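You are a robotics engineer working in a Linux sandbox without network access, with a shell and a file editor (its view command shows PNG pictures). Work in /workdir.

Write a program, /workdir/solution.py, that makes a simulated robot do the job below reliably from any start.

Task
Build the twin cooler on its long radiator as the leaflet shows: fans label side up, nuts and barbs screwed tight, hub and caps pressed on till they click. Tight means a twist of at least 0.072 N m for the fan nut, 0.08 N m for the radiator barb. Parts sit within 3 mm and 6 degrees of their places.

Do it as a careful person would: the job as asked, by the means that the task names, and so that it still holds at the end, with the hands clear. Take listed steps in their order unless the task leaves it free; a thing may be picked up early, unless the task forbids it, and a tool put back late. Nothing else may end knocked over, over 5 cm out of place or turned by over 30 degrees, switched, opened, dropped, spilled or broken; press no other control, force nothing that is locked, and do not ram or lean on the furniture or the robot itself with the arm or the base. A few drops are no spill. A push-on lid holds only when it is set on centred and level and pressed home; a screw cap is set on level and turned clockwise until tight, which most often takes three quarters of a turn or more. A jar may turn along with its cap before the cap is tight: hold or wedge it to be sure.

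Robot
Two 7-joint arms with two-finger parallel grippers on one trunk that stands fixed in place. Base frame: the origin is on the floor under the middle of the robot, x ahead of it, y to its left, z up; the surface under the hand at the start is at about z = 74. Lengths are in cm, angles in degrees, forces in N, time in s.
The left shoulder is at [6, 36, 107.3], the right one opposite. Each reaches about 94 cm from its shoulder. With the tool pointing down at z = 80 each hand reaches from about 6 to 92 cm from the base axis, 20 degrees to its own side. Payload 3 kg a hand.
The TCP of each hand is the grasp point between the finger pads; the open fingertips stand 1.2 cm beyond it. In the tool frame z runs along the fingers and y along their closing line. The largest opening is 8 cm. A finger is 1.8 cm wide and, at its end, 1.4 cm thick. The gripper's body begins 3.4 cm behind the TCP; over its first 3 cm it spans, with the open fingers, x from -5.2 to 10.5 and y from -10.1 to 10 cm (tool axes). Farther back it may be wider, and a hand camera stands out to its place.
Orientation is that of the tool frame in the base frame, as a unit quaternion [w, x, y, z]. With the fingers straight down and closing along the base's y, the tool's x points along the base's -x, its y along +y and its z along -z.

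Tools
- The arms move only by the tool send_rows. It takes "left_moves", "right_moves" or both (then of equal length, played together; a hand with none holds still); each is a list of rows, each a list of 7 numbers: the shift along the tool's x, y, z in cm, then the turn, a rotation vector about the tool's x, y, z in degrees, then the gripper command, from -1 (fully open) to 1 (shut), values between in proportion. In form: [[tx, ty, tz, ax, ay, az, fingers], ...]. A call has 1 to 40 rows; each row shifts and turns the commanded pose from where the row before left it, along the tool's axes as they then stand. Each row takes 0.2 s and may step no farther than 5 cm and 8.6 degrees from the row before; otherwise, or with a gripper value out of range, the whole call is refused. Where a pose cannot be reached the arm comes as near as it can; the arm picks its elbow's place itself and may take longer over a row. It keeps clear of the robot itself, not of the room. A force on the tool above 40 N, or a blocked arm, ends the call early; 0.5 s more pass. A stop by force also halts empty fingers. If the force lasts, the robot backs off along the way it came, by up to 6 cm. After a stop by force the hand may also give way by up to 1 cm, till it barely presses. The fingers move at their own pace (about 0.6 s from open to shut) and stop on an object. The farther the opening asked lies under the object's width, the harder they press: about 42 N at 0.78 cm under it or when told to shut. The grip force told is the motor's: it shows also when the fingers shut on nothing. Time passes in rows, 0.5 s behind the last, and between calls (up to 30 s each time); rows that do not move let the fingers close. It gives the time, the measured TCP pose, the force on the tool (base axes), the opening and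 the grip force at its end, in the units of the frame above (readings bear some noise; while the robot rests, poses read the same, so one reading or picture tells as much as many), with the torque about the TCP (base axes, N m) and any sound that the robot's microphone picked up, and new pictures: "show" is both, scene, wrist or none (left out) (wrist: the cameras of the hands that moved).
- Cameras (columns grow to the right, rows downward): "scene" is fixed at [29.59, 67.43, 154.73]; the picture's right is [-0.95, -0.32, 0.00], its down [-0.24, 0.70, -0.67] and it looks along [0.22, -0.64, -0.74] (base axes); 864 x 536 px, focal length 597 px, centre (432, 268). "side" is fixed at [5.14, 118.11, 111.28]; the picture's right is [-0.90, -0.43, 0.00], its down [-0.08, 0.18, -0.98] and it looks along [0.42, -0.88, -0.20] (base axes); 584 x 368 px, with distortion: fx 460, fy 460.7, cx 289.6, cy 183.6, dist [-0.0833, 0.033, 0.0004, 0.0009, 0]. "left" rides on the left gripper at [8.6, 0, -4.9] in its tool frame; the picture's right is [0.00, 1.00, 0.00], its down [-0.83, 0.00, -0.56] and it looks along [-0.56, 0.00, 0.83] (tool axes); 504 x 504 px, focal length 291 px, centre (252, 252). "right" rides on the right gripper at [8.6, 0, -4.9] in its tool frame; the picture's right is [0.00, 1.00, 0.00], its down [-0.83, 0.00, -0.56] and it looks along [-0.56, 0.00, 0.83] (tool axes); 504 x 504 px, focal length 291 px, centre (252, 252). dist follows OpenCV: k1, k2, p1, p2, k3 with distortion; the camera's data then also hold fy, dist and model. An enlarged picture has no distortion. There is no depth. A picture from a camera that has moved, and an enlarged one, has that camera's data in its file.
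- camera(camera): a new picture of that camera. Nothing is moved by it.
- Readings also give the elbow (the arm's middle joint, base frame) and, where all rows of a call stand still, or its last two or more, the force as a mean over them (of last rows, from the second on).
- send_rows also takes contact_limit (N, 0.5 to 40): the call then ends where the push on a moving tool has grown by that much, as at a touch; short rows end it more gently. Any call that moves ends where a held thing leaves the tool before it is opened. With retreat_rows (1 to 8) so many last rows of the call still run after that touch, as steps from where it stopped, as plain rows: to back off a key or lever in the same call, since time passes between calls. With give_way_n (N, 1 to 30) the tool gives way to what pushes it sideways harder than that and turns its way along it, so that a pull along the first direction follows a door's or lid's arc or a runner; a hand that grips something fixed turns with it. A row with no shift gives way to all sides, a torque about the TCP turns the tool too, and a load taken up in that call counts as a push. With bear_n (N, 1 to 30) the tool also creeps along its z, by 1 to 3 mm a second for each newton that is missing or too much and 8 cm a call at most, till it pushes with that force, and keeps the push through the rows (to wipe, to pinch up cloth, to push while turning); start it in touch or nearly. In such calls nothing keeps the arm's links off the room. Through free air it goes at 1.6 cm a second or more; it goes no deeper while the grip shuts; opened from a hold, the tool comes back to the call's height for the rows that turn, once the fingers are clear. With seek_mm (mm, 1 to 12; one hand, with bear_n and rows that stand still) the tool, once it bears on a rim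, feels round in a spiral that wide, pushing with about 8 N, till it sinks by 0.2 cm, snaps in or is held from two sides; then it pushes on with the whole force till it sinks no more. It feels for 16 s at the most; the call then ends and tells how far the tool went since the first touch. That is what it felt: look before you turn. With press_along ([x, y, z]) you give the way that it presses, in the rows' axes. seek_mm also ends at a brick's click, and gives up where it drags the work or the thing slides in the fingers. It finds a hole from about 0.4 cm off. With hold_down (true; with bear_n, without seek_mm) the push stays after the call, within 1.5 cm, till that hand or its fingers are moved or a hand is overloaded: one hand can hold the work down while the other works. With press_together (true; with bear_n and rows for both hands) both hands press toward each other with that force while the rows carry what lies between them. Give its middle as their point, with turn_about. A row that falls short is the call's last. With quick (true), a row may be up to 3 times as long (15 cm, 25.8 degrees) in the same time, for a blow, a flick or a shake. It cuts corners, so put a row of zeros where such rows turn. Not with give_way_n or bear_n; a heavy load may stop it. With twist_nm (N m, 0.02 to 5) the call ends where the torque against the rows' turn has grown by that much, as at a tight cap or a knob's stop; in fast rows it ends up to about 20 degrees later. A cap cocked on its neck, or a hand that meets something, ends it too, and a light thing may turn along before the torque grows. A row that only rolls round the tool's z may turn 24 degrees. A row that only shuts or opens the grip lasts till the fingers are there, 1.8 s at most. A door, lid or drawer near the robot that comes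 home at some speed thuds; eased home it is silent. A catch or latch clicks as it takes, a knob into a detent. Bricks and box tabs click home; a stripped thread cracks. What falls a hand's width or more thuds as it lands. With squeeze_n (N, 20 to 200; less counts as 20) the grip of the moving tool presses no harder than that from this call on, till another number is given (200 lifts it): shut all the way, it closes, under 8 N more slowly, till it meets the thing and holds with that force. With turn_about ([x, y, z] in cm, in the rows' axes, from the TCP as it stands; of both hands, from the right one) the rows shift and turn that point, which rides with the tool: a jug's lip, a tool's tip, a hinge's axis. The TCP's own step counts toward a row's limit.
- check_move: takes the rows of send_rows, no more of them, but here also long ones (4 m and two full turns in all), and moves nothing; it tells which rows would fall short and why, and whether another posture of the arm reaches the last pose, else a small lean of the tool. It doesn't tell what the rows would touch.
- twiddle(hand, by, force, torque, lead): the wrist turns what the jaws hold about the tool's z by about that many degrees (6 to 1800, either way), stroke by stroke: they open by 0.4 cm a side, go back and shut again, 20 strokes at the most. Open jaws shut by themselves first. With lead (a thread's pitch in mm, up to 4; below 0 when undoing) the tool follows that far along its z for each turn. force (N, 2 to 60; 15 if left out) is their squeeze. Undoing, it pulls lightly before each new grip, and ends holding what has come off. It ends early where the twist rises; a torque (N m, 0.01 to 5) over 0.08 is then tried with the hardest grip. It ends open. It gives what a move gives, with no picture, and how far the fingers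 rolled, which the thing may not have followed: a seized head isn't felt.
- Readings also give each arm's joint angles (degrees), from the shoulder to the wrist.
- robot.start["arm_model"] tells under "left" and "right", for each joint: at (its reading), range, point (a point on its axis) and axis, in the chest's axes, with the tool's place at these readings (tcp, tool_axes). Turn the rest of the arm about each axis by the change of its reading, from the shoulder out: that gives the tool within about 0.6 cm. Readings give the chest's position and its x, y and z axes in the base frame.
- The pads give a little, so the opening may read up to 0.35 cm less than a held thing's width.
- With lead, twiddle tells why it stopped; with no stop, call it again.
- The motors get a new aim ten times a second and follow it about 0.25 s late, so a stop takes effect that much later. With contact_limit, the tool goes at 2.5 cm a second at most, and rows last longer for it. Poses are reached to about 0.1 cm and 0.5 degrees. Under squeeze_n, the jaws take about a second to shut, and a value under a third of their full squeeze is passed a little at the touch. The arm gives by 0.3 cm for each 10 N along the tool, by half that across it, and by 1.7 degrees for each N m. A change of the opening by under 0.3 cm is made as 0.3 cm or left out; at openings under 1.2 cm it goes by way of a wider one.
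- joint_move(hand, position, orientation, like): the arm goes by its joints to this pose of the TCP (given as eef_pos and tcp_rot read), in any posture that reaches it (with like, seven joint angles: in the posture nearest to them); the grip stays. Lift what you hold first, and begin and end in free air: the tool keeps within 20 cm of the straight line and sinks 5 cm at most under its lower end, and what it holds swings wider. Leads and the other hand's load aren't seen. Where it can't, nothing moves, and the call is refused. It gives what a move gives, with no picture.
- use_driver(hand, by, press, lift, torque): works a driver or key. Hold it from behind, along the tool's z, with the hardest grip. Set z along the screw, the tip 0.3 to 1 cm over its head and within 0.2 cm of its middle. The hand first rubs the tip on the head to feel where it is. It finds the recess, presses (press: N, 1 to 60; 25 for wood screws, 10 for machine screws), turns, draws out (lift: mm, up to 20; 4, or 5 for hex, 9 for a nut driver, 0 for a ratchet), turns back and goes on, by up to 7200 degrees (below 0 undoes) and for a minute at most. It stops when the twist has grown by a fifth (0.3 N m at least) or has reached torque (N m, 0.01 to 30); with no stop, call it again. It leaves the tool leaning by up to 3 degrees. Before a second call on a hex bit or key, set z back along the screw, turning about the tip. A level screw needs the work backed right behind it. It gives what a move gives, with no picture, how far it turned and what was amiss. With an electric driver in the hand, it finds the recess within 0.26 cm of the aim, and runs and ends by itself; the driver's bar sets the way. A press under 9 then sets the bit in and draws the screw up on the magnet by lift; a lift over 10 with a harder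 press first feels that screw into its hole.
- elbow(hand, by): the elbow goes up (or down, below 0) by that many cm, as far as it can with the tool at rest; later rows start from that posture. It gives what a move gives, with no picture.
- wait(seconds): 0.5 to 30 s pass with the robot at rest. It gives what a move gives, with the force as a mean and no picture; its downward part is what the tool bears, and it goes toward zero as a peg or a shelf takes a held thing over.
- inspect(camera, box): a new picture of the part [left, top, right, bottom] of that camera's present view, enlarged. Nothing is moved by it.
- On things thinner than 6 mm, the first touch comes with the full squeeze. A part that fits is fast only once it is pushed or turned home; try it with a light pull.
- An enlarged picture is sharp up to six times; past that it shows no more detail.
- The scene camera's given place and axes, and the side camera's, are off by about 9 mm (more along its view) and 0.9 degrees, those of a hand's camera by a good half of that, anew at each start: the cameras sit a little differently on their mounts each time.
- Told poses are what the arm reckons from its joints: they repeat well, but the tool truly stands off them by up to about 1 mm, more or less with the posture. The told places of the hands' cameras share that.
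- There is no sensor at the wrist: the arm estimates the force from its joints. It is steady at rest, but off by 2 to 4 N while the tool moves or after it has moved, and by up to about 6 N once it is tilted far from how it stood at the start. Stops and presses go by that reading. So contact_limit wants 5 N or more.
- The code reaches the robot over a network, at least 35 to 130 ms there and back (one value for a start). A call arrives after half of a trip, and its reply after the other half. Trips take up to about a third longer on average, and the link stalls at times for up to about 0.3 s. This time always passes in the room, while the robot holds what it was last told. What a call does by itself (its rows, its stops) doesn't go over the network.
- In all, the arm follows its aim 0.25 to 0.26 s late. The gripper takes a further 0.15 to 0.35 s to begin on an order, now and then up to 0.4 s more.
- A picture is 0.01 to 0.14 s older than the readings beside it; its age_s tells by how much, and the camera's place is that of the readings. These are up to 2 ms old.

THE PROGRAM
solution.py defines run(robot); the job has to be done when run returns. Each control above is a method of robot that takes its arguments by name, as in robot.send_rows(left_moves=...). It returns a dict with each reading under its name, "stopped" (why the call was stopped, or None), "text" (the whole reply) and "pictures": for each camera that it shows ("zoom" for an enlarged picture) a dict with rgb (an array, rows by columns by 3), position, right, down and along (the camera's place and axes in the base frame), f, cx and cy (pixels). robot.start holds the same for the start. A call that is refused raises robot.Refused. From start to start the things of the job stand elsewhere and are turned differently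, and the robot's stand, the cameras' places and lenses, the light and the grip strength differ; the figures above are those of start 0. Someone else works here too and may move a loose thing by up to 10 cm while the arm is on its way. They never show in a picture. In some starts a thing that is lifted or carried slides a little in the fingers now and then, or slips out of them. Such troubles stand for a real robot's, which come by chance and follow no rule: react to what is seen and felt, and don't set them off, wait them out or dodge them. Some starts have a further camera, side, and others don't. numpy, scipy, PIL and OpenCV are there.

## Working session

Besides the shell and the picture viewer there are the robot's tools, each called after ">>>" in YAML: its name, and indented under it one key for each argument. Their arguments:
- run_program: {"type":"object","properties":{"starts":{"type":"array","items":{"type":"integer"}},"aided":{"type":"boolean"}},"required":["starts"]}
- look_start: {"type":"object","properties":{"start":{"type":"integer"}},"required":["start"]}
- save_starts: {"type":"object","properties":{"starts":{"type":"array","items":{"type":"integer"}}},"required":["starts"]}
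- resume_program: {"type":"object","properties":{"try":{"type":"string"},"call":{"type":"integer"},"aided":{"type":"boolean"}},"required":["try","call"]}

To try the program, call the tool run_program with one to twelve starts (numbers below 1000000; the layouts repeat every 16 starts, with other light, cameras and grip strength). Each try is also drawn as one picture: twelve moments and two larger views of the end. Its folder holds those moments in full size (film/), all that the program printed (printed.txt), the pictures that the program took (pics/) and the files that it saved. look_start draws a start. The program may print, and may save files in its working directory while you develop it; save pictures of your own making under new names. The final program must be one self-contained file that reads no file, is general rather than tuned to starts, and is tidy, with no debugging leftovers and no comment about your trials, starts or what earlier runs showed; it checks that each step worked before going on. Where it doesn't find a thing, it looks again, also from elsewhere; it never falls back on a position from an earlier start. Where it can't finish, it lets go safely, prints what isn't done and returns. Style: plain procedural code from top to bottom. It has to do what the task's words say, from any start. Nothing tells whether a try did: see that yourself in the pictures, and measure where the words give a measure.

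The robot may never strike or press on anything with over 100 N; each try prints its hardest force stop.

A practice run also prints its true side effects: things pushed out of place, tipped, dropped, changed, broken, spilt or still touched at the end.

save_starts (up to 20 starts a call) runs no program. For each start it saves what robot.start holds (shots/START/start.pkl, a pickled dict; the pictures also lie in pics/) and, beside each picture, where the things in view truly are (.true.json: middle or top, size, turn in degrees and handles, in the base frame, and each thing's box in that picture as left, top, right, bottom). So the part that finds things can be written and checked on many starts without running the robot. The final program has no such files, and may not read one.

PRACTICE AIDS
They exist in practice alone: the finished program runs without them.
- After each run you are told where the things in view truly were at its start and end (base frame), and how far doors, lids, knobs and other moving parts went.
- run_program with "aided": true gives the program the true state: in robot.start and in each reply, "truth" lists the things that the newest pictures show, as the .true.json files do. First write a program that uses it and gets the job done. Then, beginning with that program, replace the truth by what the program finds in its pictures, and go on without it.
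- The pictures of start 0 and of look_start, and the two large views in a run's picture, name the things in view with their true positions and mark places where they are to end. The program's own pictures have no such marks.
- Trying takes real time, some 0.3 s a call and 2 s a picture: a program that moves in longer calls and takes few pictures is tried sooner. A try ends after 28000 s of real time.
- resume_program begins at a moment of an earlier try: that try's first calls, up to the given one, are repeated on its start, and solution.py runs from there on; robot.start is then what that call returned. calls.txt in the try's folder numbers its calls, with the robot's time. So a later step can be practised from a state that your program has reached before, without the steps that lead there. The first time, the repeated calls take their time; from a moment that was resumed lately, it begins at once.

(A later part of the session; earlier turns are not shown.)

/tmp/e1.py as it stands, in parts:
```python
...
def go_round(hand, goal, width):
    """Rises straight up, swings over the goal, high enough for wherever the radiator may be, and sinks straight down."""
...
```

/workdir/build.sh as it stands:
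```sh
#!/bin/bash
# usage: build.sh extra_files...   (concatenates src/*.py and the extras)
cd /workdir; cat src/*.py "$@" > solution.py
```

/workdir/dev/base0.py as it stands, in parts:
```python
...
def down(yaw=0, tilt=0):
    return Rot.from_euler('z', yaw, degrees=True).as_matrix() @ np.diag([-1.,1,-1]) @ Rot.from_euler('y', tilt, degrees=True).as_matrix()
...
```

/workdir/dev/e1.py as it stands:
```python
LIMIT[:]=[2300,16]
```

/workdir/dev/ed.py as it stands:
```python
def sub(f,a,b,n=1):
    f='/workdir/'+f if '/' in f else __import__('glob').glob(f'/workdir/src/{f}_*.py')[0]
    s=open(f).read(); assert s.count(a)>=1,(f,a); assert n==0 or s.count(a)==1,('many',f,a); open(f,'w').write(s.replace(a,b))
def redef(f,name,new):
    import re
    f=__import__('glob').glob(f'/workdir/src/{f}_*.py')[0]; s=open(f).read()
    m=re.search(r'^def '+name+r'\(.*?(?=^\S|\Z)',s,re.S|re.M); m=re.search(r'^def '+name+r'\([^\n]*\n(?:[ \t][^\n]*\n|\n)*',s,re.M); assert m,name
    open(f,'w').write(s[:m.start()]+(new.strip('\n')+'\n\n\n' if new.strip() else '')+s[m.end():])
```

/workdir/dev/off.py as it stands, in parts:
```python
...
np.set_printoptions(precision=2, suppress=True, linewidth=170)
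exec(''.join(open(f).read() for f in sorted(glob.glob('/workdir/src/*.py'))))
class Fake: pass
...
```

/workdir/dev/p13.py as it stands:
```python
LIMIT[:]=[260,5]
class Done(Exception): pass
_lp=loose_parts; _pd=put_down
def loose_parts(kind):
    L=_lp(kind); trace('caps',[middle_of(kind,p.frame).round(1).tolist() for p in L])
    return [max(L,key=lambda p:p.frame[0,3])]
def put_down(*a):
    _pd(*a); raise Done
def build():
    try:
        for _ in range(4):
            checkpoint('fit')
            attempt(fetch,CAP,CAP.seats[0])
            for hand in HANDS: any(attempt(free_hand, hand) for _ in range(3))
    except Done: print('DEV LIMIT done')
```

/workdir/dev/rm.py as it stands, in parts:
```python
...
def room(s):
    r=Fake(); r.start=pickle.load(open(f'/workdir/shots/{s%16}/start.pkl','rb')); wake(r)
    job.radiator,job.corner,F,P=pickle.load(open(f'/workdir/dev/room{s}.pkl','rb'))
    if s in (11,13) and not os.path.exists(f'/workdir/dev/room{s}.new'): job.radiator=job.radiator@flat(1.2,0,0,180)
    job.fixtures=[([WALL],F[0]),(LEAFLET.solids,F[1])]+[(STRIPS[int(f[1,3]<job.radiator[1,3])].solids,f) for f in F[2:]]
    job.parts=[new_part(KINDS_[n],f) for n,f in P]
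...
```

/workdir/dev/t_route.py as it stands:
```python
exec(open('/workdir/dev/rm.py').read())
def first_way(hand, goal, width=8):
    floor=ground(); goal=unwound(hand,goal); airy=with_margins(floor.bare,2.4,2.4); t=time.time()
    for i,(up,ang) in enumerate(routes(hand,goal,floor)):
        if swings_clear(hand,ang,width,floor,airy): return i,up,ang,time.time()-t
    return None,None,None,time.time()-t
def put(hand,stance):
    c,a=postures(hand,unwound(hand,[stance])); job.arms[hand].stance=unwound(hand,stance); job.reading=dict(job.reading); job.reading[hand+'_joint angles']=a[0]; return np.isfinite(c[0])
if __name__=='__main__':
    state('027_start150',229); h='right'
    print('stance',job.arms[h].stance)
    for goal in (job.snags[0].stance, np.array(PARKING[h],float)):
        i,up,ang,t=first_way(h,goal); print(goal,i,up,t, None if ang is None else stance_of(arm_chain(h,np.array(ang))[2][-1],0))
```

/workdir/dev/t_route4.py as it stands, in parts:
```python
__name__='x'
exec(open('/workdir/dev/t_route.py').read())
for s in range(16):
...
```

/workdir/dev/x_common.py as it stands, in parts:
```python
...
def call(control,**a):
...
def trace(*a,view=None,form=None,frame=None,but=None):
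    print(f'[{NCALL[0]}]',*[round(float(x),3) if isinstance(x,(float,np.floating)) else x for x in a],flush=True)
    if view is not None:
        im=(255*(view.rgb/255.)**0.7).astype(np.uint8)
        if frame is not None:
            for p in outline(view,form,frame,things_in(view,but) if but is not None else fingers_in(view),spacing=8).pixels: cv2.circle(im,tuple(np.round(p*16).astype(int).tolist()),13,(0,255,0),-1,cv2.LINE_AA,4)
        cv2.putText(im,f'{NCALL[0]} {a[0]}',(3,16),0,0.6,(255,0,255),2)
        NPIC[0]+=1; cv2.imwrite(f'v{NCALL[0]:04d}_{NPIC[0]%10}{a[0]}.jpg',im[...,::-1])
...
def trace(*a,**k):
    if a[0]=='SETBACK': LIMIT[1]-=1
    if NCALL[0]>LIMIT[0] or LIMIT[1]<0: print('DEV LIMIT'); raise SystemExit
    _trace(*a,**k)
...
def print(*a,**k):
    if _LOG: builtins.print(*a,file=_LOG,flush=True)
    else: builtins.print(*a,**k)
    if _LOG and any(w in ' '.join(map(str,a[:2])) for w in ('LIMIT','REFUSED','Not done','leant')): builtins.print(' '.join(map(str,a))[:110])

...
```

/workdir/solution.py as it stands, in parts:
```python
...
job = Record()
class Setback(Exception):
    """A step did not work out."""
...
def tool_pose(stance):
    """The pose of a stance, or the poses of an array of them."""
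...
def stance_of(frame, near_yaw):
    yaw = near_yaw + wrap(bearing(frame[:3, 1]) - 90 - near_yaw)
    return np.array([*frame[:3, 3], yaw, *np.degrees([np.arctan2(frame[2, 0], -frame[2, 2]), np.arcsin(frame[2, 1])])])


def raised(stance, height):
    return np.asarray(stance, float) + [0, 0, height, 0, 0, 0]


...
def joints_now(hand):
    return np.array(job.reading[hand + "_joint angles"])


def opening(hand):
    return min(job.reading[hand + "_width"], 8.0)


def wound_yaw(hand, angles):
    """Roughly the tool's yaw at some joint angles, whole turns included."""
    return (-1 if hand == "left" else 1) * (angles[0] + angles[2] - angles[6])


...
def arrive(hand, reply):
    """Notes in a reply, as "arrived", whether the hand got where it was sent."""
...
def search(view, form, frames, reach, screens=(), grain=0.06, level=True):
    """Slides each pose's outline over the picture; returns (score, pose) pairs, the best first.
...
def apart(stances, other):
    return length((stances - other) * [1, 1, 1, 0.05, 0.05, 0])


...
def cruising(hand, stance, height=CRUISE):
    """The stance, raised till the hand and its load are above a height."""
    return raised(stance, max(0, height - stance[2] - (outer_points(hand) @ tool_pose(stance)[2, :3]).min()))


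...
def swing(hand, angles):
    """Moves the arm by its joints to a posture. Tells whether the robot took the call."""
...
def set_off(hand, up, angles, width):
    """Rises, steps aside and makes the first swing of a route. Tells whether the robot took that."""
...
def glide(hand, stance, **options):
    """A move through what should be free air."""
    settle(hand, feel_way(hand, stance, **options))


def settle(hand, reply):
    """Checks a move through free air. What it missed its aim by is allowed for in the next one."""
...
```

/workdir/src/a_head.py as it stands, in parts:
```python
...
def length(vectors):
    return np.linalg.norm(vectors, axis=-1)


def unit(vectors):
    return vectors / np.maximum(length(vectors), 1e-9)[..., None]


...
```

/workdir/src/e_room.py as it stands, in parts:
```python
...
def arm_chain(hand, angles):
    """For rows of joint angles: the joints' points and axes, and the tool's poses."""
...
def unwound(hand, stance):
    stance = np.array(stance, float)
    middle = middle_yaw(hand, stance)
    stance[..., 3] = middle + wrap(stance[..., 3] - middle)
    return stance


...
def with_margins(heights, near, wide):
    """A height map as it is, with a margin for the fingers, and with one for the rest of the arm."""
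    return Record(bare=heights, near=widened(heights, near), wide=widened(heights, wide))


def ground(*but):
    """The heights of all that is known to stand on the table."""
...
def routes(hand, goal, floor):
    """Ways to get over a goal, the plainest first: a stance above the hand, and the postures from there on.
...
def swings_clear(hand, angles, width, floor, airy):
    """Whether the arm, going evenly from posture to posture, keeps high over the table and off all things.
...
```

```bash
cd /workdir; cat > dev/t_ref.py <<'EOF'
__name__='x'
exec(open('/workdir/dev/t_route.py').read())
room(13); h='right'
put(h,np.array([89.988,-25.525,77.1,-123.6,50.3,0])); goal=np.array([73.88,-37.8,77.5,100,39,-0.577])
floor=ground(); airy=with_margins(floor.bare,2.4,2.4)
for i,(up,ang) in enumerate(routes(h,unwound(h,goal),floor)):
    out=[]
    for a,b in zip(ang,ang[1:]):
        P=arm_chain(h,np.linspace(a,b,40))[2][:,:3,3]; d=unit(P[-1]-P[0]); off=length((P-P[0])-np.outer(np.clip((P-P[0])@d,0,length(P[-1]-P[0])),d))
        out.append('dip %.1f off %.1f'%(min(P[0,2],P[-1,2])-P[:,2].min(),off.max()))
    if i<30: print(i,up.round(1),len(ang),swings_clear(h,ang,3,floor,airy),out)
EOF
python3 dev/t_ref.py; grep -h REFUSED runs/027*/log.txt runs/026*/log.txt | cut -c1-260 | head -20
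```

```text
0 [  90.   -30.5   84.9 -123.6   50.3    0. ] 2 False ['dip 3.6 off 4.7']
1 [  85.   -25.5   86.6 -123.6   50.3    0. ] 2 False ['dip 3.4 off 5.4']
2 [  85.   -25.5   88.6 -123.6   50.3    0. ] 2 False ['dip 3.4 off 5.5']
3 [  87.   -25.5   91.6 -123.6   50.3    0. ] 2 True ['dip 3.5 off 5.3']
4 [  90.   -30.5   84.9 -123.6   50.3    0. ] 2 False ['dip 3.6 off 4.7']
5 [  85.   -25.5   86.6 -123.6   50.3    0. ] 2 False ['dip 3.4 off 5.4']
6 [  85.   -25.5   88.6 -123.6   50.3    0. ] 2 False ['dip 3.4 off 5.5']
7 [  87.   -25.5   91.6 -123.6   50.3    0. ] 2 True ['dip 3.5 off 5.3']
8 [  90.   -25.5   95.6 -123.6   50.3    0. ] 2 True ['dip 3.6 off 4.9']
9 [  90.   -25.5  101.6 -123.6   50.3    0. ] 2 True ['dip 3.8 off 4.9']
10 [  90.   -25.5  108.6 -123.6   50.3    0. ] 2 True ['dip 3.9 off 5.0']
11 [  90.   -25.5  113.6 -123.6   50.3    0. ] 2 True ['dip 4.1 off 4.9']
12 [  90.   -30.5   84.9 -123.6   50.3    0. ] 4 False ['dip 0.0 off 0.8', 'dip 1.2 off 2.4', 'dip 0.0 off 0.3']
13 [  90.   -30.5   84.9 -123.6   50.3    0. ] 4 True ['dip 0.0 off 0.6', 'dip 1.2 off 2.4', 'dip 0.0 off 0.2']
14 [  90.   -30.5   84.9 -123.6   50.3    0. ] 4 False ['dip 0.0 off 1.3', 'dip 1.2 off 2.4', 'dip 0.0 off 0.6']
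15 [  85.   -25.5   86.6 -123.6   50.3    0. ] 4 False ['dip 0.0 off 0.7', 'dip 1.4 off 3.0', 'dip 0.0 off 0.3']
16 [  85.   -25.5   86.6 -123.6   50.3    0. ] 4 True ['dip 0.0 off 0.5', 'dip 1.4 off 3.0', 'dip 0.0 off 0.2']
17 [  85.   -25.5   86.6 -123.6   50.3    0. ] 4 False ['dip 0.0 off 1.0', 'dip 1.4 off 3.0', 'dip 0.0 off 0.6']
18 [  85.   -25.5   88.6 -123.6   50.3    0. ] 4 True ['dip 0.0 off 0.7', 'dip 1.4 off 3.0', 'dip 0.0 off 0.3']
19 [  85.   -25.5   88.6 -123.6   50.3    0. ] 4 True ['dip 0.0 off 0.5', 'dip 1.4 off 3.0', 'dip 0.0 off 0.2']
20 [  85.   -25.5   88.6 -123.6   50.3    0. ] 4 False ['dip 0.0 off 1.0', 'dip 1.4 off 3.0', 'dip 0.0 off 0.6']
21 [  87.   -25.5   91.6 -123.6   50.3    0. ] 4 True ['dip 0.0 off 0.7', 'dip 1.4 off 2.8', 'dip 0.0 off 0.2']
22 [  87.   -25.5   91.6 -123.6   50.3    0. ] 4 True ['dip 0.0 off 0.4', 'dip 1.4 off 2.8', 'dip 0.0 off 0.1']
23 [  87.   -25.5   91.6 -123.6   50.3    0. ] 4 False ['dip 0.0 off 1.0', 'dip 1.4 off 2.8', 'dip 0.0 off 0.6']
24 [  90.   -25.5   95.6 -123.6   50.3    0. ] 4 True ['dip 0.0 off 0.7', 'dip 1.2 off 2.5', 'dip 0.0 off 0.2']
25 [  90.   -25.5   95.6 -123.6   50.3    0. ] 4 True ['dip 0.0 off 0.4', 'dip 1.2 off 2.5', 'dip 0.0 off 0.1']
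26 [  90.   -25.5   95.6 -123.6   50.3    0. ] 4 False ['dip 0.0 off 1.1', 'dip 1.2 off 2.5', 'dip 0.0 off 0.6']
27 [  90.   -25.5  101.6 -123.6   50.3    0. ] 4 True ['dip 0.0 off 0.6', 'dip 1.2 off 2.5', 'dip 0.0 off 0.2']
28 [  90.   -25.5  101.6 -123.6   50.3    0. ] 4 True ['dip 0.0 off 0.2', 'dip 1.2 off 2.5', 'dip 0.0 off 0.0']
29 [  90.   -25.5  101.6 -123.6   50.3    0. ] 4 True ['dip 0.0 off 1.0', 'dip 1.2 off 2.5', 'dip 0.0 off 0.6']
```

```bash
cd /workdir; cat > /tmp/e.py <<'EOF'
exec(open('/workdir/dev/ed.py').read())
redef('e','swing','''def swing(hand, angles, halvings=2):
    """Moves the arm by its joints to a posture, in halves if the robot refuses it. Tells whether it got there."""
    arm = job.arms[hand]
    stance = stance_of(arm_chain(hand, angles[None])[2][0], wound_yaw(hand, angles))
    x, y, z, w = Rotation.from_matrix(tool_pose(stance)[:3, :3]).as_quat().tolist()
    try:
        reply = call("joint_move", hand=hand, position=stance[:3].tolist(), orientation=[w, x, y, z], like=angles.tolist())
    except job.robot.Refused:
        trace("REFUSED", hand, stance, angles, joints_now(hand))
        return halvings > 0 and all(swing(hand, posture, halvings - 1) for posture in ((joints_now(hand) + angles) / 2, angles))
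    arm.stance, arm.command = stance, tool_pose(stance)
    if np.abs(joints_now(hand) - angles).max() > 15: trace("posture off", joints_now(hand) - angles, angles)
    arrive(hand, reply)
    settle(hand, reply)
    return True
''')
redef('e','set_off','''def set_off(hand, goal, width, least):
    """Rises and steps aside to where a clear route of at least so many postures begins. Returns those that follow."""
    arm, floor = job.arms[hand], ground()
    checks = max(opening(hand), width or 0), floor, with_margins(floor.bare, 2.4, 2.4)
    ways = (way for way in routes(hand, goal, floor) if len(way[1]) >= least and swings_clear(hand, way[1], *checks))
    for up, (first, *angles) in islice(ways, 4):
        for stance in (raised(arm.stance, up[2] - arm.stance[2]), up):
            if apart(stance, arm.stance) > 0.01:
                glide(hand, stance, width=width)
        if np.abs(joints_now(hand) - first).max() < 3 or swings_clear(hand, [joints_now(hand), *angles], *checks):
            return angles
        trace("start off", hand, joints_now(hand) - first, first)
    return []
''')
redef('e','go_round','''def go_round(hand, goal, width):
    """Rises straight up, swings over the goal, high enough for wherever the radiator may be, and sinks straight down."""
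    arm, goal = job.arms[hand], unwound(hand, goal)
    ways = (set_off(hand, goal, width, least) for least in (2, 3, 4))
    if not any(angles and all(swing(hand, posture) for posture in angles) for angles in ways):
        job.snags.append(Record(hand=hand, stance=goal, size=6))
        raise Setback(f"there is no free way for the {hand} hand")
    if length((goal - arm.stance)[:2]) > 0.5:
        glide(hand, raised(goal, arm.stance[2] - goal[2]), contact_limit=12)
    low = cruising(hand, goal)[2] > goal[2] + 0.01
    if arm.stance[2] > goal[2] + 0.2 or (width is not None and arm.fingers != 1 - width / 4):
        glide(hand, goal, width=width, **({"contact_limit": 12} if low else {}))
''')
EOF
python3 /tmp/e.py; ./build.sh dev/x_common.py dev/e1.py dev/p13.py; python3 -c "import ast;ast.parse(open('solution.py').read())"
```

```text
(no output)
```

>>> run_program:
  starts: [13,29]

```text
start 13: the program ran to its end; ended at 131 s after 85 calls; force stops 0; side effects: none; picture: runs/029_start13/film.png
truly, at the start (base frame, cm): long radiator middle [63.7, -2.8, 77.7], turned -94.0 degrees; fan shroud middle [45.8, 3.7, 74.5], turned -89.0 degrees; radiator fan middle [67.2, 21.5, 75.2], turned -176.0 degrees; finger guard middle [45.1, 20.4, 74.7], turned 123.0 degrees; fan shroud middle [45.6, -12.4, 74.5], turned -96.0 degrees; radiator fan middle [60.6, -28.3, 75.2], turned -92.0 degrees; finger guard middle [42.7, -28.4, 74.7], turned 164.0 degrees; radiator barb middle [80.2, -40.2, 75.0], turned -2.0 degrees; radiator barb middle [57.4, -42.9, 75.0], turned -13.0 degrees; fan hub middle [54.9, 36.8, 75.0], turned 90.0 degrees; fan nut middle [58.0, 26.0, 74.8], turned -101.0 degrees; fan nut middle [38.9, 36.1, 74.8], turned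 115.0 degrees; fan nut middle [80.1, 34.2, 74.8], turned -34.0 degrees; fan nut middle [79.0, 30.2, 74.8], turned -21.0 degrees; stud cap middle [79.8, -28.4, 74.6], turned -73.0 degrees; stud cap middle [90.2, -25.1, 74.6], turned 108.0 degrees
truly, at the end (base frame, cm): long radiator middle [63.7, -2.8, 77.7], turned -94.0 degrees; fan shroud middle [45.8, 3.7, 74.5], turned -89.0 degrees; radiator fan middle [67.2, 21.5, 75.2], turned -176.0 degrees; finger guard middle [45.1, 20.4, 74.7], turned 123.0 degrees; fan shroud middle [45.6, -12.4, 74.5], turned -96.0 degrees; radiator fan middle [60.6, -28.3, 75.2], turned -92.0 degrees; finger guard middle [42.7, -28.4, 74.7], turned 164.0 degrees; radiator barb middle [80.2, -40.2, 75.0], turned -2.0 degrees; radiator barb middle [57.4, -42.9, 75.0], turned -13.0 degrees; fan hub middle [54.9, 36.8, 75.0], turned 90.0 degrees; fan nut middle [58.0, 26.0, 74.8], turned -101.0 degrees; fan nut middle [38.9, 36.1, 74.8], turned 115.0 degrees; fan nut middle [80.1, 34.2, 74.8], turned -34.0 degrees; fan nut middle [79.0, 30.2, 74.8], turned -21.0 degrees; stud cap middle [79.8, -28.4, 74.6], turned -73.0 degrees; stud cap middle [73.9, -38.0, 74.6], turned -118.0 degrees
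[75] REFUSED right [ 73.872 -37.77   91.971 100.     43.     -0.579] [  7.467  33.73    0.     97.319 -52.264 
DEV LIMIT done
Not done: 2 of 2 of the barbs not fitted.
Not done: 1 of 1 of the hubs not fitted.
Not done: 2 of 2 of the shrouds not fitted.
Not done: 2 of 2 of the fans not fitted.
Not done: 2 of 2 of the guards not fitted.
Not done: 4 of 4 of the nuts not fitted.
Not done: 4 of 4 of the caps not fitted.

start 29: the program ran to its end; ended at 130 s after 84 calls; force stops 0; side effects: none; picture: runs/029_start29/film.png
truly, at the start (base frame, cm): long radiator middle [63.7, -2.8, 77.7], turned -94.0 degrees; fan shroud middle [45.8, 3.7, 74.5], turned -89.0 degrees; radiator fan middle [67.2, 21.5, 75.2], turned -176.0 degrees; finger guard middle [45.1, 20.4, 74.7], turned 123.0 degrees; fan shroud middle [45.6, -12.4, 74.5], turned -96.0 degrees; radiator fan middle [60.6, -28.3, 75.2], turned -92.0 degrees; finger guard middle [42.7, -28.4, 74.7], turned 164.0 degrees; radiator barb middle [80.1, -40.2, 75.0], turned -2.0 degrees; radiator barb middle [57.3, -43.0, 75.0], turned -13.0 degrees; fan hub middle [54.9, 36.8, 75.0], turned 90.0 degrees; fan nut middle [58.0, 26.0, 74.8], turned -101.0 degrees; fan nut middle [38.9, 36.1, 74.8], turned 115.0 degrees; fan nut middle [80.1, 34.2, 74.8], turned -34.0 degrees; fan nut middle [79.0, 30.2, 74.8], turned -21.0 degrees; stud cap middle [79.8, -28.4, 74.6], turned -73.0 degrees; stud cap middle [90.2, -25.1, 74.6], turned 107.0 degrees
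truly, at the end (base frame, cm): long radiator middle [63.7, -2.8, 77.7], turned -94.0 degrees; fan shroud middle [45.8, 3.7, 74.5], turned -89.0 degrees; radiator fan middle [67.2, 21.5, 75.2], turned -176.0 degrees; finger guard middle [45.1, 20.4, 74.7], turned 123.0 degrees; fan shroud middle [45.6, -12.4, 74.5], turned -96.0 degrees; radiator fan middle [60.6, -28.3, 75.2], turned -92.0 degrees; finger guard middle [42.7, -28.4, 74.7], turned 164.0 degrees; radiator barb middle [80.1, -40.2, 75.0], turned -2.0 degrees; radiator barb middle [57.3, -43.0, 75.0], turned -13.0 degrees; fan hub middle [54.9, 36.8, 75.0], turned 90.0 degrees; fan nut middle [58.0, 26.0, 74.8], turned -101.0 degrees; fan nut middle [38.9, 36.1, 74.8], turned 115.0 degrees; fan nut middle [80.1, 34.2, 74.8], turned -34.0 degrees; fan nut middle [79.0, 30.2, 74.8], turned -21.0 degrees; stud cap middle [79.8, -28.4, 74.6], turned -73.0 degrees; stud cap middle [73.8, -38.1, 74.6], turned -119.0 degrees
[74] REFUSED right [ 73.853 -37.714  91.951 100.     43.     -0.438] [  7.518  33.757   0.     97.295 -52.197 
DEV LIMIT done
Not done: 2 of 2 of the barbs not fitted.
Not done: 1 of 1 of the hubs not fitted.
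Not done: 2 of 2 of the shrouds not fitted.
Not done: 2 of 2 of the fans not fitted.
Not done: 2 of 2 of the guards not fitted.
Not done: 4 of 4 of the nuts not fitted.
Not done: 4 of 4 of the caps not fitted.
```

```bash
cd /workdir; sed -n '/plan cap/,$p' runs/029_start13/log.txt | cut -c1-320 | head -9; cat src/c_fit.py; grep -n "trace\|checkpoint\|keep_log\|note_search\|report(\|six(\|extra(" src/*.py | cut -c1-150
```

```text
[62] plan cap [('left', 0), ('right', 0)] right ('right', 'pry', np.int64(2), np.float64(17.41))
[66] hover pry [  90.036  -25.5     75.626 -123.598   50.313    0.   ] 0.892 [-0.016 -0.013  0.035  0.397  0.075 -6.932]
[69] shut 1.64 1.761 [-0.003  0.061  0.029]
[71] grip cap 0.898 [ 0.022 -0.079 -0.032 -0.135 -0.167 -0.145] 90.318
[75] REFUSED right [ 73.872 -37.77   91.971 100.     43.     -0.579] [  7.467  33.73    0.     97.319 -52.264  59.432 -60.144] [-1.7 56.4  2.4 63.7 59.9 45.8 84.2]
[79] grip cap 0.901 [ 0.016 -0.002 -0.    -0.262 -0.237 -0.139] 95.034
[80] set [ 73.872 -37.77   75.725 100.     43.     -0.579] False [-1.5, 1.3, 1.9] 95.159
DEV LIMIT done
Not done: 2 of 2 of the barbs not fitted.
# ---------------------------------------------------------------- fitting a shape to the edges in pictures

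def solid(points, sign=0, paint=0):
    """A convex piece. sign: which way the picture's value steps outward over its outline, None for no outline.

    Pieces of the same paint show no edge against each other."""
    hull = ConvexHull(points)
    return Record(points=hull.points[hull.vertices], planes=np.unique(hull.equations.round(4), axis=0),
                  sign=sign, paint=paint)


def hoop(radius, z, at=(0, 0), count=32):
    angles = np.linspace(0, 2 * np.pi, count, endpoint=False)
    return np.column_stack([at[0] + radius * np.cos(angles), at[1] + radius * np.sin(angles), np.full(count, z)])


def barrel(profile, at=(0, 0), count=32, **looks):
    """A turned piece from (radius, height) pairs."""
    return solid(np.vstack([hoop(radius, z, at, count) for radius, z in profile]), **looks)


def corners(xs, ys, zs):
    return np.array([(x, y, z) for x in xs for y in ys for z in zs], float)


def block(xs, ys, zs, rounding=0.0, **looks):
    """A box with all its edges rounded."""
    inner = [(low + rounding, high - rounding) for low, high in (xs, ys, zs)]
    bulges = unit(corners(*[(-1, 0, 1)] * 3)) * rounding
    return solid((corners(*inner)[:, None] + bulges).reshape(-1, 3), **looks)


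def skin(piece, spacing):
    """Points spread over the surface of a convex piece."""
    points = [piece.points]
    for a, b, c in piece.points[ConvexHull(piece.points).simplices]:
        count = int(max(length(np.array([a - b, b - c, c - a]))) / spacing) + 1
        u, v = np.nonzero(np.tri(count + 1)[::-1])
        points.append(a + np.outer(u, b - a) / count + np.outer(v, c - a) / count)
    points = np.vstack(points)
    return points[np.unique(np.round(points / (0.7 * spacing)), axis=0, return_index=True)[1]]


def line_mark(start, end, across, sign=0):
    """A straight edge on a surface; the picture's value steps by sign toward across."""
    return Record(points=np.array([start, end], float), across=np.array([across, across], float), sign=sign, girth=0)


def ring_mark(radius, z, at=(0, 0), sign=0):
    points = hoop(radius, z, at, 72)
    points = np.vstack([points, points[:1]])
    return Record(points=points, across=unit(points - [*at, z]), sign=sign, girth=0)


def wire(mark, girth):
    """The two sides of a round wire that runs along a mark."""
    return [Record(points=mark.points, across=side * mark.across, sign=0, girth=girth) for side in (1, -1)]


def shape(solids, marks=(), tone="light"):
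    points = np.vstack([item.points for item in [*solids, *marks]])
    return Record(solids=solids, marks=marks, tone=tone, points=points, middle=(points.min(0) + points.max(0)) / 2)


def toned(view, tone):
    """The picture as one value a pixel, and the level against which a step in it counts."""
    tones = vars(view).setdefault("tones", {})
    if tone not in tones:
        red, green, blue = cv2.split(cv2.GaussianBlur(view.rgb.astype(np.float32), (0, 0), 0.9))
        light = (red + green + blue) / 3
        value = {"light": light, "red": red - 1.12 * green, "yellow": red - 1.3 * blue}[tone]
        tones[tone] = value, cv2.GaussianBlur(light, (0, 0), 3) + 15
    return tones[tone]


def sample(image, pixels):
    pixels = pixels.astype(np.float32)
    grid = pixels.reshape(len(pixels), -1, 2)
    return cv2.remap(image, grid, None, cv2.INTER_LINEAR, borderMode=cv2.BORDER_REPLICATE).reshape(pixels.shape[:-1])


def first_hits(piece, eye, points):
    """How far along the sight lines to the points (1 at the point) they enter a piece."""
    gaps = piece.planes[:, :3] @ eye + piece.planes[:, 3]
    rates = (points - eye) @ piece.planes[:, :3].T
    rates[np.abs(rates) < 1e-9] = 1e-9
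    reach = -gaps / rates
    enter = np.where(rates < 0, reach, 0).max(1)
    return np.where(enter < np.where(rates > 0, reach, np.inf).min(1), enter, np.inf)


def spaced(view, frame, points, spacing):
    """Evenly spaced spots on a line through points: segment numbers and shares of the segments."""
    pixels, depths = project(view, carry(frame, points))
    spans = np.where(np.minimum(depths[1:], depths[:-1]) > 1, length(np.diff(pixels, axis=0)), 0)
    ends = np.cumsum(spans)
    count = min(int(ends[-1] / spacing + 0.5), 400)
    along = (np.arange(count) + 0.5) * ends[-1] / max(count, 1)
    which = np.searchsorted(ends, along)
    share = 1 - (ends[which] - along) / np.maximum(spans[which], 1e-9)
    share = share * depths[which] / (share * depths[which] + (1 - share) * depths[which + 1])
    spots = points[which] + share[:, None] * (points[which + 1] - points[which])
    return spots, which, unit(pixels[which + 1] - pixels[which]) @ np.array([[0, -1], [1, 0]])


def outline(view, form, frame, screens=(), spacing=5.0):
    """The visible edges of a shape at a pose: points, pixels, normals and signs. screens: (pieces, pose) in the way."""
    camera = camera_of(view)
    spots, normals, signs, owners = [np.zeros((0, 3))], [np.zeros((0, 2))], [], []
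    for number, piece in enumerate(form.solids):
        if piece.sign is not None:
            pixels, depths = project(view, carry(frame, piece.points))
            ahead = np.flatnonzero(depths > 1)
            if len(ahead) > 3:
                order = ahead[cv2.convexHull(pixels[ahead].astype(np.float32), returnPoints=False)[:, 0]]
                found, _, outward = spaced(view, frame, piece.points[np.append(order, order[0])], spacing)
                spots.append(found)
                normals.append(outward)
                signs += [piece.sign] * len(found)
                owners += [number] * len(found)
    for mark in form.marks:
        found, which, across = spaced(view, frame, mark.points, spacing)
        step = project(view, carry(frame, found + 0.05 * mark.across[which]))[0] - project(view, carry(frame, found))[0]
        normals.append(across * np.where((across * step).sum(1) < 0, -1, 1)[:, None])
        spots.append(found + mark.girth * normals[-1] @ camera[:3, :2].T @ frame[:3, :3])
        signs += [mark.sign] * len(found)
        owners += [-1] * len(found)
    points, normals, signs, owners = carry(frame, np.vstack(spots)), np.vstack(normals), np.array(signs), np.array(owners)
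    pixels, depths = project(view, points)
    keep = ((pixels > 4) & (pixels < view.rgb.shape[0] - 5)).all(1)
    beside = points + (normals @ camera[:3, :2].T) * (np.where(owners < 0, 0, 2.5) * depths / view.f)[:, None]
    paints = np.array([piece.paint for piece in form.solids] + [-1])
    for group, (pieces, place) in enumerate([(form.solids, frame), *screens]):
        back = inverse(place)
        eye, local = carry(back, camera[:3, 3]), carry(back, beside)
        for number, piece in enumerate(pieces):
            box = project(view, carry(place, piece.points))[0]
            near = np.flatnonzero(keep & ((pixels > box.min(0) - 3) & (pixels < box.max(0) + 3)).all(1)
                                  & ((owners != number) | (group > 0)))
            if len(near):
                blends = (paints[owners[near]] == piece.paint) & (group == 0)
                keep[near] = first_hits(piece, eye, local[near]) >= np.where(blends, 1e9, 1 - 0.15 / depths[near])
    return Record(points=points[keep], pixels=pixels[keep], normals=normals[keep], signs=signs[keep],
                  depths=depths[keep], owners=owners[keep])


def firmness(steps):
    """Maps a relative step in the picture to 0..1, so that strong clutter does not outvote a faint edge."""
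    steps = np.maximum(steps - 0.004, 0)
    return steps / (steps + 0.02)


def edges_near(view, tone, edge, reach):
    """For each point of an outline: the offsets of the best steps along its normal, and their firmness."""
    value, level = toned(view, tone)
    offsets = np.arange(-reach - 2, reach + 3)
    along = edge.normals @ np.array([[0, 1], [-1, 0]])
    spots = (edge.pixels[:, None, None] + offsets[:, None, None] * edge.normals[:, None, None]
             + np.array([-2, 0, 2])[:, None] * along[:, None, None])
    profile = sample(value, spots).mean(2)
    steps = (profile[:, 2:] - profile[:, :-2]) / 2
    steps = np.where(edge.signs[:, None] == 0, np.abs(steps), steps * edge.signs[:, None])
    before, here, after = steps[:, :-2], steps[:, 1:-1], steps[:, 2:]
    strength = np.where((here >= before) & (here > after), here / sample(level, spots[:, 2:-2, 1]), 0)
    shift = np.clip(0.5 * (before - after) / np.minimum(before - 2 * here + after, -1e-6), -1, 1)
    best = np.argsort(-strength, axis=1)[:, :5]
    strength = np.take_along_axis(strength, best, 1)
    weights = firmness(strength) * np.sqrt(np.maximum(strength, 0) / np.maximum(strength[:, :1], 1e-6))
    return np.take_along_axis(offsets[2:-2] + shift, best, 1), weights


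def refine(views, form, frame, spread, reach=0.3, screens=lambda view: (), prior=None):
    """Moves a pose till the shape's edges lie on those of the views. Returns it with a score from 0 to 1.

    spread: how far the pose may be from the prior along and about the base axes.
    form is a shape, or a function that gives the shape for a view."""
    prior = frame if prior is None else prior
    stiffness = 1 / np.square(np.multiply(spread, [1, 1, 1] + [np.pi / 180] * 3))
    for width in (reach, reach / 2.5, reach / 6, 0):
        rows, offsets, weights, scales, shares = [], [], [], [], []
        for view in views:
            seen = form(view) if callable(form) else form
            edge = outline(view, seen, frame, screens(view))
            if len(edge.points) < 8:
                continue
            scale = view.f / edge.depths
            found = edges_near(view, seen.tone, edge, int(np.clip(width * np.median(scale), 4, 60)))
            inward = -(edge.normals * (edge.pixels - view.centre)).sum(1) / view.f
            pull = (np.column_stack([edge.normals, inward]) * scale[:, None]) @ camera_of(view)[:3, :3].T
            rows.append(np.hstack([pull, np.cross(edge.points - frame[:3, 3], pull)]))
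            offsets.append(found[0])
            weights.append(found[1])
            scales.append(scale)
            shares.append(np.full(len(scale), min(1, 60 / len(scale))))
        if not rows:
            return frame, 0.0
        rows, offsets, weights, scales, shares = (np.concatenate(v) for v in (rows, offsets, weights, scales, shares))
        drift = np.r_[frame[:3, 3] - prior[:3, 3], np.radians(turn_of(frame @ inverse(prior)))]
        change = np.zeros(6)
        for narrowing in (0.7, 0.7, 0.55, 0.45, 0.35, 0.3, 0.25):
            blur = np.maximum(width * narrowing * scales, 0.6 + 0.006 * scales)[:, None]
            match = weights * np.exp(-0.5 * np.square((offsets - (rows @ change)[:, None]) / blur))
            trust = match / (match.sum(1, keepdims=True) + 0.15) * (shares / np.square(0.3 + 0.25 * blur[:, 0]))[:, None]
            change = np.linalg.solve((rows.T * trust.sum(1)) @ rows + np.diag(stiffness),
                                     rows.T @ (trust * offsets).sum(1) - stiffness * drift)
        frame = pose(frame[:3, 3] + change[:3], np.degrees(change[3:])) @ pose(-frame[:3, 3]) @ frame
    return frame, float(np.average(match.max(1), weights=shares))


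def search(view, form, frames, reach, screens=(), grain=0.06, level=True):
    """Slides each pose's outline over the picture; returns (score, pose) pairs, the best first.

    The poses shift level, or else across the line of sight. grain is the finest detail that counts."""
    depth = project(view, carry(frames[0], form.middle))[1]
    if depth < 3:
        return []
    shrink = min(1.0, depth / view.f / grain)
    value, base = (cv2.resize(image, None, fx=shrink, fy=shrink, interpolation=cv2.INTER_AREA)
                   for image in toned(view, form.tone))
    value = cv2.GaussianBlur(value, (0, 0), 0.8)
    radius = int(reach * view.f / depth * shrink) + 1
    down, right = (np.pad(steps / base, radius + 1) for steps in np.gradient(value))
    shifts = np.arange(-radius, radius + 1)
    results = []
    for frame in frames:
        edge = outline(view, form, frame, screens, spacing=2.5 / shrink)
        if len(edge.points) < 8:
            continue
        every = slice(None, None, len(edge.points) // 250 + 1)
        u, v = np.round((edge.pixels[every] + 0.5) * shrink + radius + 0.5).astype(int).T[:, :, None, None]
        nu, nv = edge.normals[every].astype(np.float32).T[:, :, None, None]
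        du, dv = right[v + shifts[:, None], u + shifts], down[v + shifts[:, None], u + shifts]
        steps, signs = du * nu + dv * nv, edge.signs[every][:, None, None]
        steps = np.where(signs == 0, np.abs(steps), steps * signs) - np.abs(du * nv - dv * nu)
        scores = firmness(0.5 * steps).mean(0)
        row, column = np.unravel_index(scores.argmax(), scores.shape)
        middle = edge.points.mean(0)
        pixel, distance = project(view, middle)
        pixel = pixel + np.array([shifts[column], shifts[row]]) / shrink
        there = on_level(view, pixel, middle[2]) if level else camera_of(view)[:3, 3] + ray(view, pixel) * distance
        results.append((float(scores.max()), pose(there - middle) @ frame))
    return sorted(results, key=lambda result: -result[0])


src/b_robot.py:83:        if "as much as was asked" not in (reply["stopped"] or ""): trace("NOT ARRIVED", hand, six(miss), reply[hand + "_ft_force"], 
src/e_room.py:250:        trace("REFUSED", hand, stance, angles, joints_now(hand))
src/e_room.py:253:    if np.abs(joints_now(hand) - angles).max() > 15: trace("posture off", joints_now(hand) - angles, angles)
src/e_room.py:278:        trace("start off", hand, joints_now(hand) - first, first)
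src/f_survey.py:113:    trace("corner", best_of(fits)[0], six(best_of(fits)[1]))
src/f_survey.py:132:    trace("radiator fits", np.array([fit[0] for fit in fits]))
src/f_survey.py:153:    trace("leaflet", best_of(fits)[0], six(foot), six(best_of(fits)[1]))
src/f_survey.py:166:        trace("strip", score, six(frame))
src/f_survey.py:199:        trace("  cand", kind.name, point[:2], strength, score, lean(frame))
src/f_survey.py:248:    keep_log(views, ahead)
src/g_look.py:127:    trace("ends", same[0], other[0], *[bore_seen(views, fit[1]) for fit in (same, other) if kind is CAP])
src/g_look.py:155:        trace("study", kind.name, score, clutter, frame[:3, 3], lean(frame), view=view, form=kind.form, frame=frame)
src/g_look.py:265:    note_search(part, point, views, found)
src/g_look.py:291:    trace("grip", kind.name, score, six(inverse(views[0].tool) @ frame @ inverse(before) @ views[0].tool), lean(frame), view=views[0
src/g_look.py:331:        trace("radiator", len(close) + 1, score, whole, six(inverse(job.radiator) @ frame), frame[2, 3], view=[*close, wide][0], for
src/g_look.py:350:        trace("refind", np.array([fit[0] for fit in fits]), six(inverse(job.radiator) @ frame), view=views[-1], form=form, frame=fra
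src/h_handle.py:146:    trace("hover", choice.use, choice.stance, score, six(inverse(part.frame) @ frame), view=view, form=kind.form, frame=frame)
src/h_handle.py:157:    trace("shut", opening(hand), choice.span, tool_now(hand)[:3, 3] - stance[:3])
src/h_handle.py:271:    trace("set", stance, bool(reply["stopped"]), reply[hand + "_ft_force"], lean(tool_now(hand) @ part.grip))
src/h_handle.py:313:        trace("plan", kind.name, fitters, hand, choice and (choice.hand, choice.use, choice.steps, round(choice.cost, 2)))
src/i_fit.py:82:        trace("set on", kind.name, above_seat(hand, seat), way.click, job.reading[hand + "_ft_force"])
src/i_fit.py:87:            trace("sought", above_seat(hand, seat), arm.stance - way.stance, extra(job.reading)[2:])
src/i_fit.py:120:    trace("fitted", kind.name, score, beside, above, angle, view=view, form=kind.form, frame=frame)
src/i_fit.py:149:        trace("twiddle", left, reply["stopped"], reply["strokes"], arm.stance - centred, opening(hand))
src/i_fit.py:163:        trace("pressed", way.click, above_seat(hand, way.seat), job.reading[hand + "_ft_force"])
src/i_fit.py:173:        trace("way", hand, way.stance, way.arc, way.cost)
src/i_fit.py:199:        trace("SETBACK", setback)
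src/i_fit.py:231:                if not filled(kind, seat): checkpoint("fit")
```

```bash
cd /workdir; cat > final.py <<'EOF'
import glob, re, ast, sys
s=''.join(open(f).read() for f in sorted(glob.glob('/workdir/src/*.py')))
s=s.replace('trace("SETBACK", setback)','print(f"Setback: {setback}")')
s=s.replace('    for view in views:\n        trace("study"','    trace("study"')
s=re.sub(r'^ *(if [^\n]*: )?(trace|checkpoint|keep_log|note_search)\([^\n]*\n','',s,flags=re.M)
s=s.rstrip('\n')+'\n'
tree=ast.parse(s)
assert not re.search(r'\b(trace|checkpoint|keep_log|note_search|six|extra|report|open)\(',s)
names=[n.name for n in tree.body if isinstance(n,(ast.FunctionDef,ast.ClassDef))]+[t.id for n in tree.body if isinstance(n,ast.Assign) for tt in n.targets for t in ast.walk(tt) if isinstance(t,ast.Name)]
print('unused:',[n for n in names if len(re.findall(r'\b'+n+r'\b',s))<2],'dupes:',{n for n in names if names.count(n)>1})
print('lines',s.count('\n'),'longest',max(map(len,s.split('\n'))),'over 130:',sum(len(l)>130 for l in s.split('\n')))
open(sys.argv[1] if len(sys.argv)>1 else '/workdir/solution.py','w').write(s)
EOF
python3 final.py /tmp/tidy.py; python3 -m pyflakes /tmp/tidy.py; python3 -c "exec(open('/tmp/tidy.py').read())"; ./build.sh dev/x_common.py dev/e1.py; mkdir -p src_run030; cp src/*.py src_run030/
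```

```text
unused: [] dupes: set()
lines 2196 longest 144 over 130: 19
python3.13: No module named pyflakes
```

```bash
cd /workdir; for s in 158 159 152; do echo == $s; grep -n -B3 -A3 "HARD\|NOT ARRIVED" runs/027_start$s/log.txt | cut -c1-520 | head -60; done
```

```text
== 158
84-[182] study barb 0.517 0.187 [ 43.624 -45.875  74.956] 89.978
85-[182] plan barb [('right', 0)] right ('right', 'turn', np.int64(1), np.float64(6.27))
86-[186] hover turn [ 42.16  -46.606  75.899  26.519 -31.      0.   ] 0.417 [ 0.    -0.017  0.009 -0.214  0.104  3.602]
87:[188] HARD send_rows stopped in row 1 (right hand): the force on the tool passed its limit at 40 N (the readings are from after the stop); th L [-28.9 -61.6  -0.6 159.2  -0.4  82.1   1. ] R [ -20.7   19.8    3.3  149.9  121.6   23.6 -164.1]
88:[188] NOT ARRIVED right [ 0.006 -0.027 -0.012  0.137  0.047 -0.034] [-1.4, -1.8, -0.5] ['time: 354.1', "right joints allow a turn about the tool's z of: [350.0, -50.0]", 'stops so far: 1, the hardest at 40 N', 'stopped in row 1 (right hand): the force on the tool passed its limit at 40 N (the readings are from after the stop); the commanded pose is now the measured one']
89-[189] shut 1.86 2.0 [-0.008 -0.029 -0.012]
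90-[191] grip barb 0.535 [ 0.15   0.027 -0.078 -0.198 -1.283 -1.429] 91.258
91-[197] grip barb 0.579 [-0.049 -0.014  0.034  0.032  0.329  0.45 ] 13.192
== 159
126-[287] grip hub 0.881 [-0.    -0.    -0.     0.038  0.015  0.014] 0.318
127-[291] radiator 4 0.504 0.673 [ 0.008  0.05   0.013 -0.03   0.015  0.079] 73.964
128-[293] set on hub 0.662 False [0.6, -1.2, 2.3]
129:[294] NOT ARRIVED left [-0.043  0.03   0.53  -0.129  0.339 -0.001] [0.3, -1.9, 3.9] ['time: 580.4', "left joints allow a turn about the tool's z of: [100.0, -310.0]", 'the left tool went since the first touch: [-0.05, 0.02, -0.52]', 'stopped in row 1 (left hand): it sank and bears again, or is held from two sides; the commanded pose is now the measured one']
130-[294] sought 0.131 [-0.027  0.002  0.132 -0.045  0.344 -0.187] ['the left tool went since the first touch: [-0.05, 0.02, -0.52]', 'stopped in row 1 (left hand): it sank and bears again, or is held from two sides; the commanded pose is now the measured one']
131-[295] pressed True -0.009 [-1.1, -1.1, 4.9]
132-[295] pressed True -0.009 [-1.1, -1.1, 4.9]
--
455-[1183] study cap 0.813 0.106 [ 48.853 -25.43   74.549] 89.992
456-[1183] plan cap [('left', 0), ('right', 0)] right ('right', 'shift', np.int64(2), np.float64(10.98))
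457-[1187] hover shift [ 48.112 -25.2    75.519  57.803 -30.      0.   ] 0.811 [ 0.008 -0.005 -0.007 -0.221  0.003  2.657]
458:[1189] HARD send_rows stopped in row 1 (right hand): the force on the tool passed its limit at 40 N (the readings are from after the stop); th L [-28.8 -61.3  -0.6 159.1  -0.6  82.3   0.8] R [  14.1   24.7    0.8  141.   112.8   21.4 -153.1]
459:[1189] NOT ARRIVED right [ 0.016 -0.044 -0.031  0.001 -0.08   0.269] [-0.9, 0.8, -0.2] ['time: 2395.9', "right joints allow a turn about the tool's z of: [340.0, -60.0]", 'stops so far: 1, the hardest at 40 N', 'stopped in row 1 (right hand): the force on the tool passed its limit at 40 N (the readings are from after the stop); the commanded pose is now the measured one']
460-[1190] shut 1.46 1.5 [ 0.011 -0.058  0.029]
461-[1192] grip cap 0.694 [-0.321  0.024  0.149  0.043 -0.491 -0.295] 90.176
462-[1197] grip cap 0.707 [ 0.31  -0.074 -0.182 -2.679  0.59  -2.36 ] 88.891
--
509-[1327] grip cap 0.821 [-0.002  0.004  0.     0.23   0.13  -0.025] 0.268
510-[1332] radiator 5 0.594 0.382 [ 0.042  0.008 -0.035  0.083 -0.151 -0.037] 74.01
511-[1334] set on cap 0.923 False [-0.1, 0.7, -2.8]
512:[1335] NOT ARRIVED right [ 0.167  0.194  0.867  0.067  0.093 -0.001] [0.4, 1.0, -0.5] ['time: 2602.2', "right joints allow a turn about the tool's z of: [230.0, -160.0]", 'the right tool went since the first touch: [-0.18, -0.13, -0.31]', 'heard: snap', 'stops so far: 1, the hardest at 40 N', 'stopped in row 1 (right hand): it sank and bears again, or is held from two sides; the commanded pose is now the measured one']
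513-[1335] sought 0.053 [-0.118 -0.197  0.053 -0.19   0.041 -0.208] ['the right tool went since the first touch: [-0.18, -0.13, -0.31]', 'heard: snap', 'stops so far: 1, the hardest at 40 N', 'stopped in row 1 (right hand): it sank and bears again, or is held from two sides; the commanded pose is now the measured one']
514-[1335] pressed True 0.053 [0.4, 1.0, -0.5]
515-[1335] pressed True 0.053 [0.4, 1.0, -0.5]
== 152
52-[93] hover turn [ 68.198 -57.467  75.512 190.269 -25.      0.   ] 0.492 [ 0.006  0.011 -0.02   0.157 -0.065  0.16 ]
53-[96] shut 1.87 2.0 [ 0.033 -0.016 -0.019]
54-[98] grip barb 0.541 [ 0.085  0.014 -0.043 -0.444 -0.598 -1.347] 90.58
55:[101] HARD joint_move stopped (right hand): the force on the tool passed its limit at 40 N (the readings are from after the stop); the command L [-28.9 -61.2  -0.6 159.   -0.5  82.3   0.8] R [ -21.8   40.6    3.    87.1   -4.7   65.6 -185.9]
56-[101] posture off [ -1.462  15.772   3.    -28.922   6.729  35.392 -49.918] [ -20.338   24.828   -0.     116.022  -11.429   30.208 -135.982]
57:[101] NOT ARRIVED right [  1.205  -2.372   2.397  -1.704 -23.281 -44.332] [-1.2, 1.3, -0.7] ['time: 145.1', 'stops so far: 1, the hardest at 40 N', 'stopped (right hand): the force on the tool passed its limit at 40 N (the readings are from after the stop); the commanded pose is now the measured one']
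58-[101] SETBACK the right hand was stopped on its way
59-[102] SETBACK there is no free way for the right hand
60-[103] SETBACK there is no free way for the right hand
```

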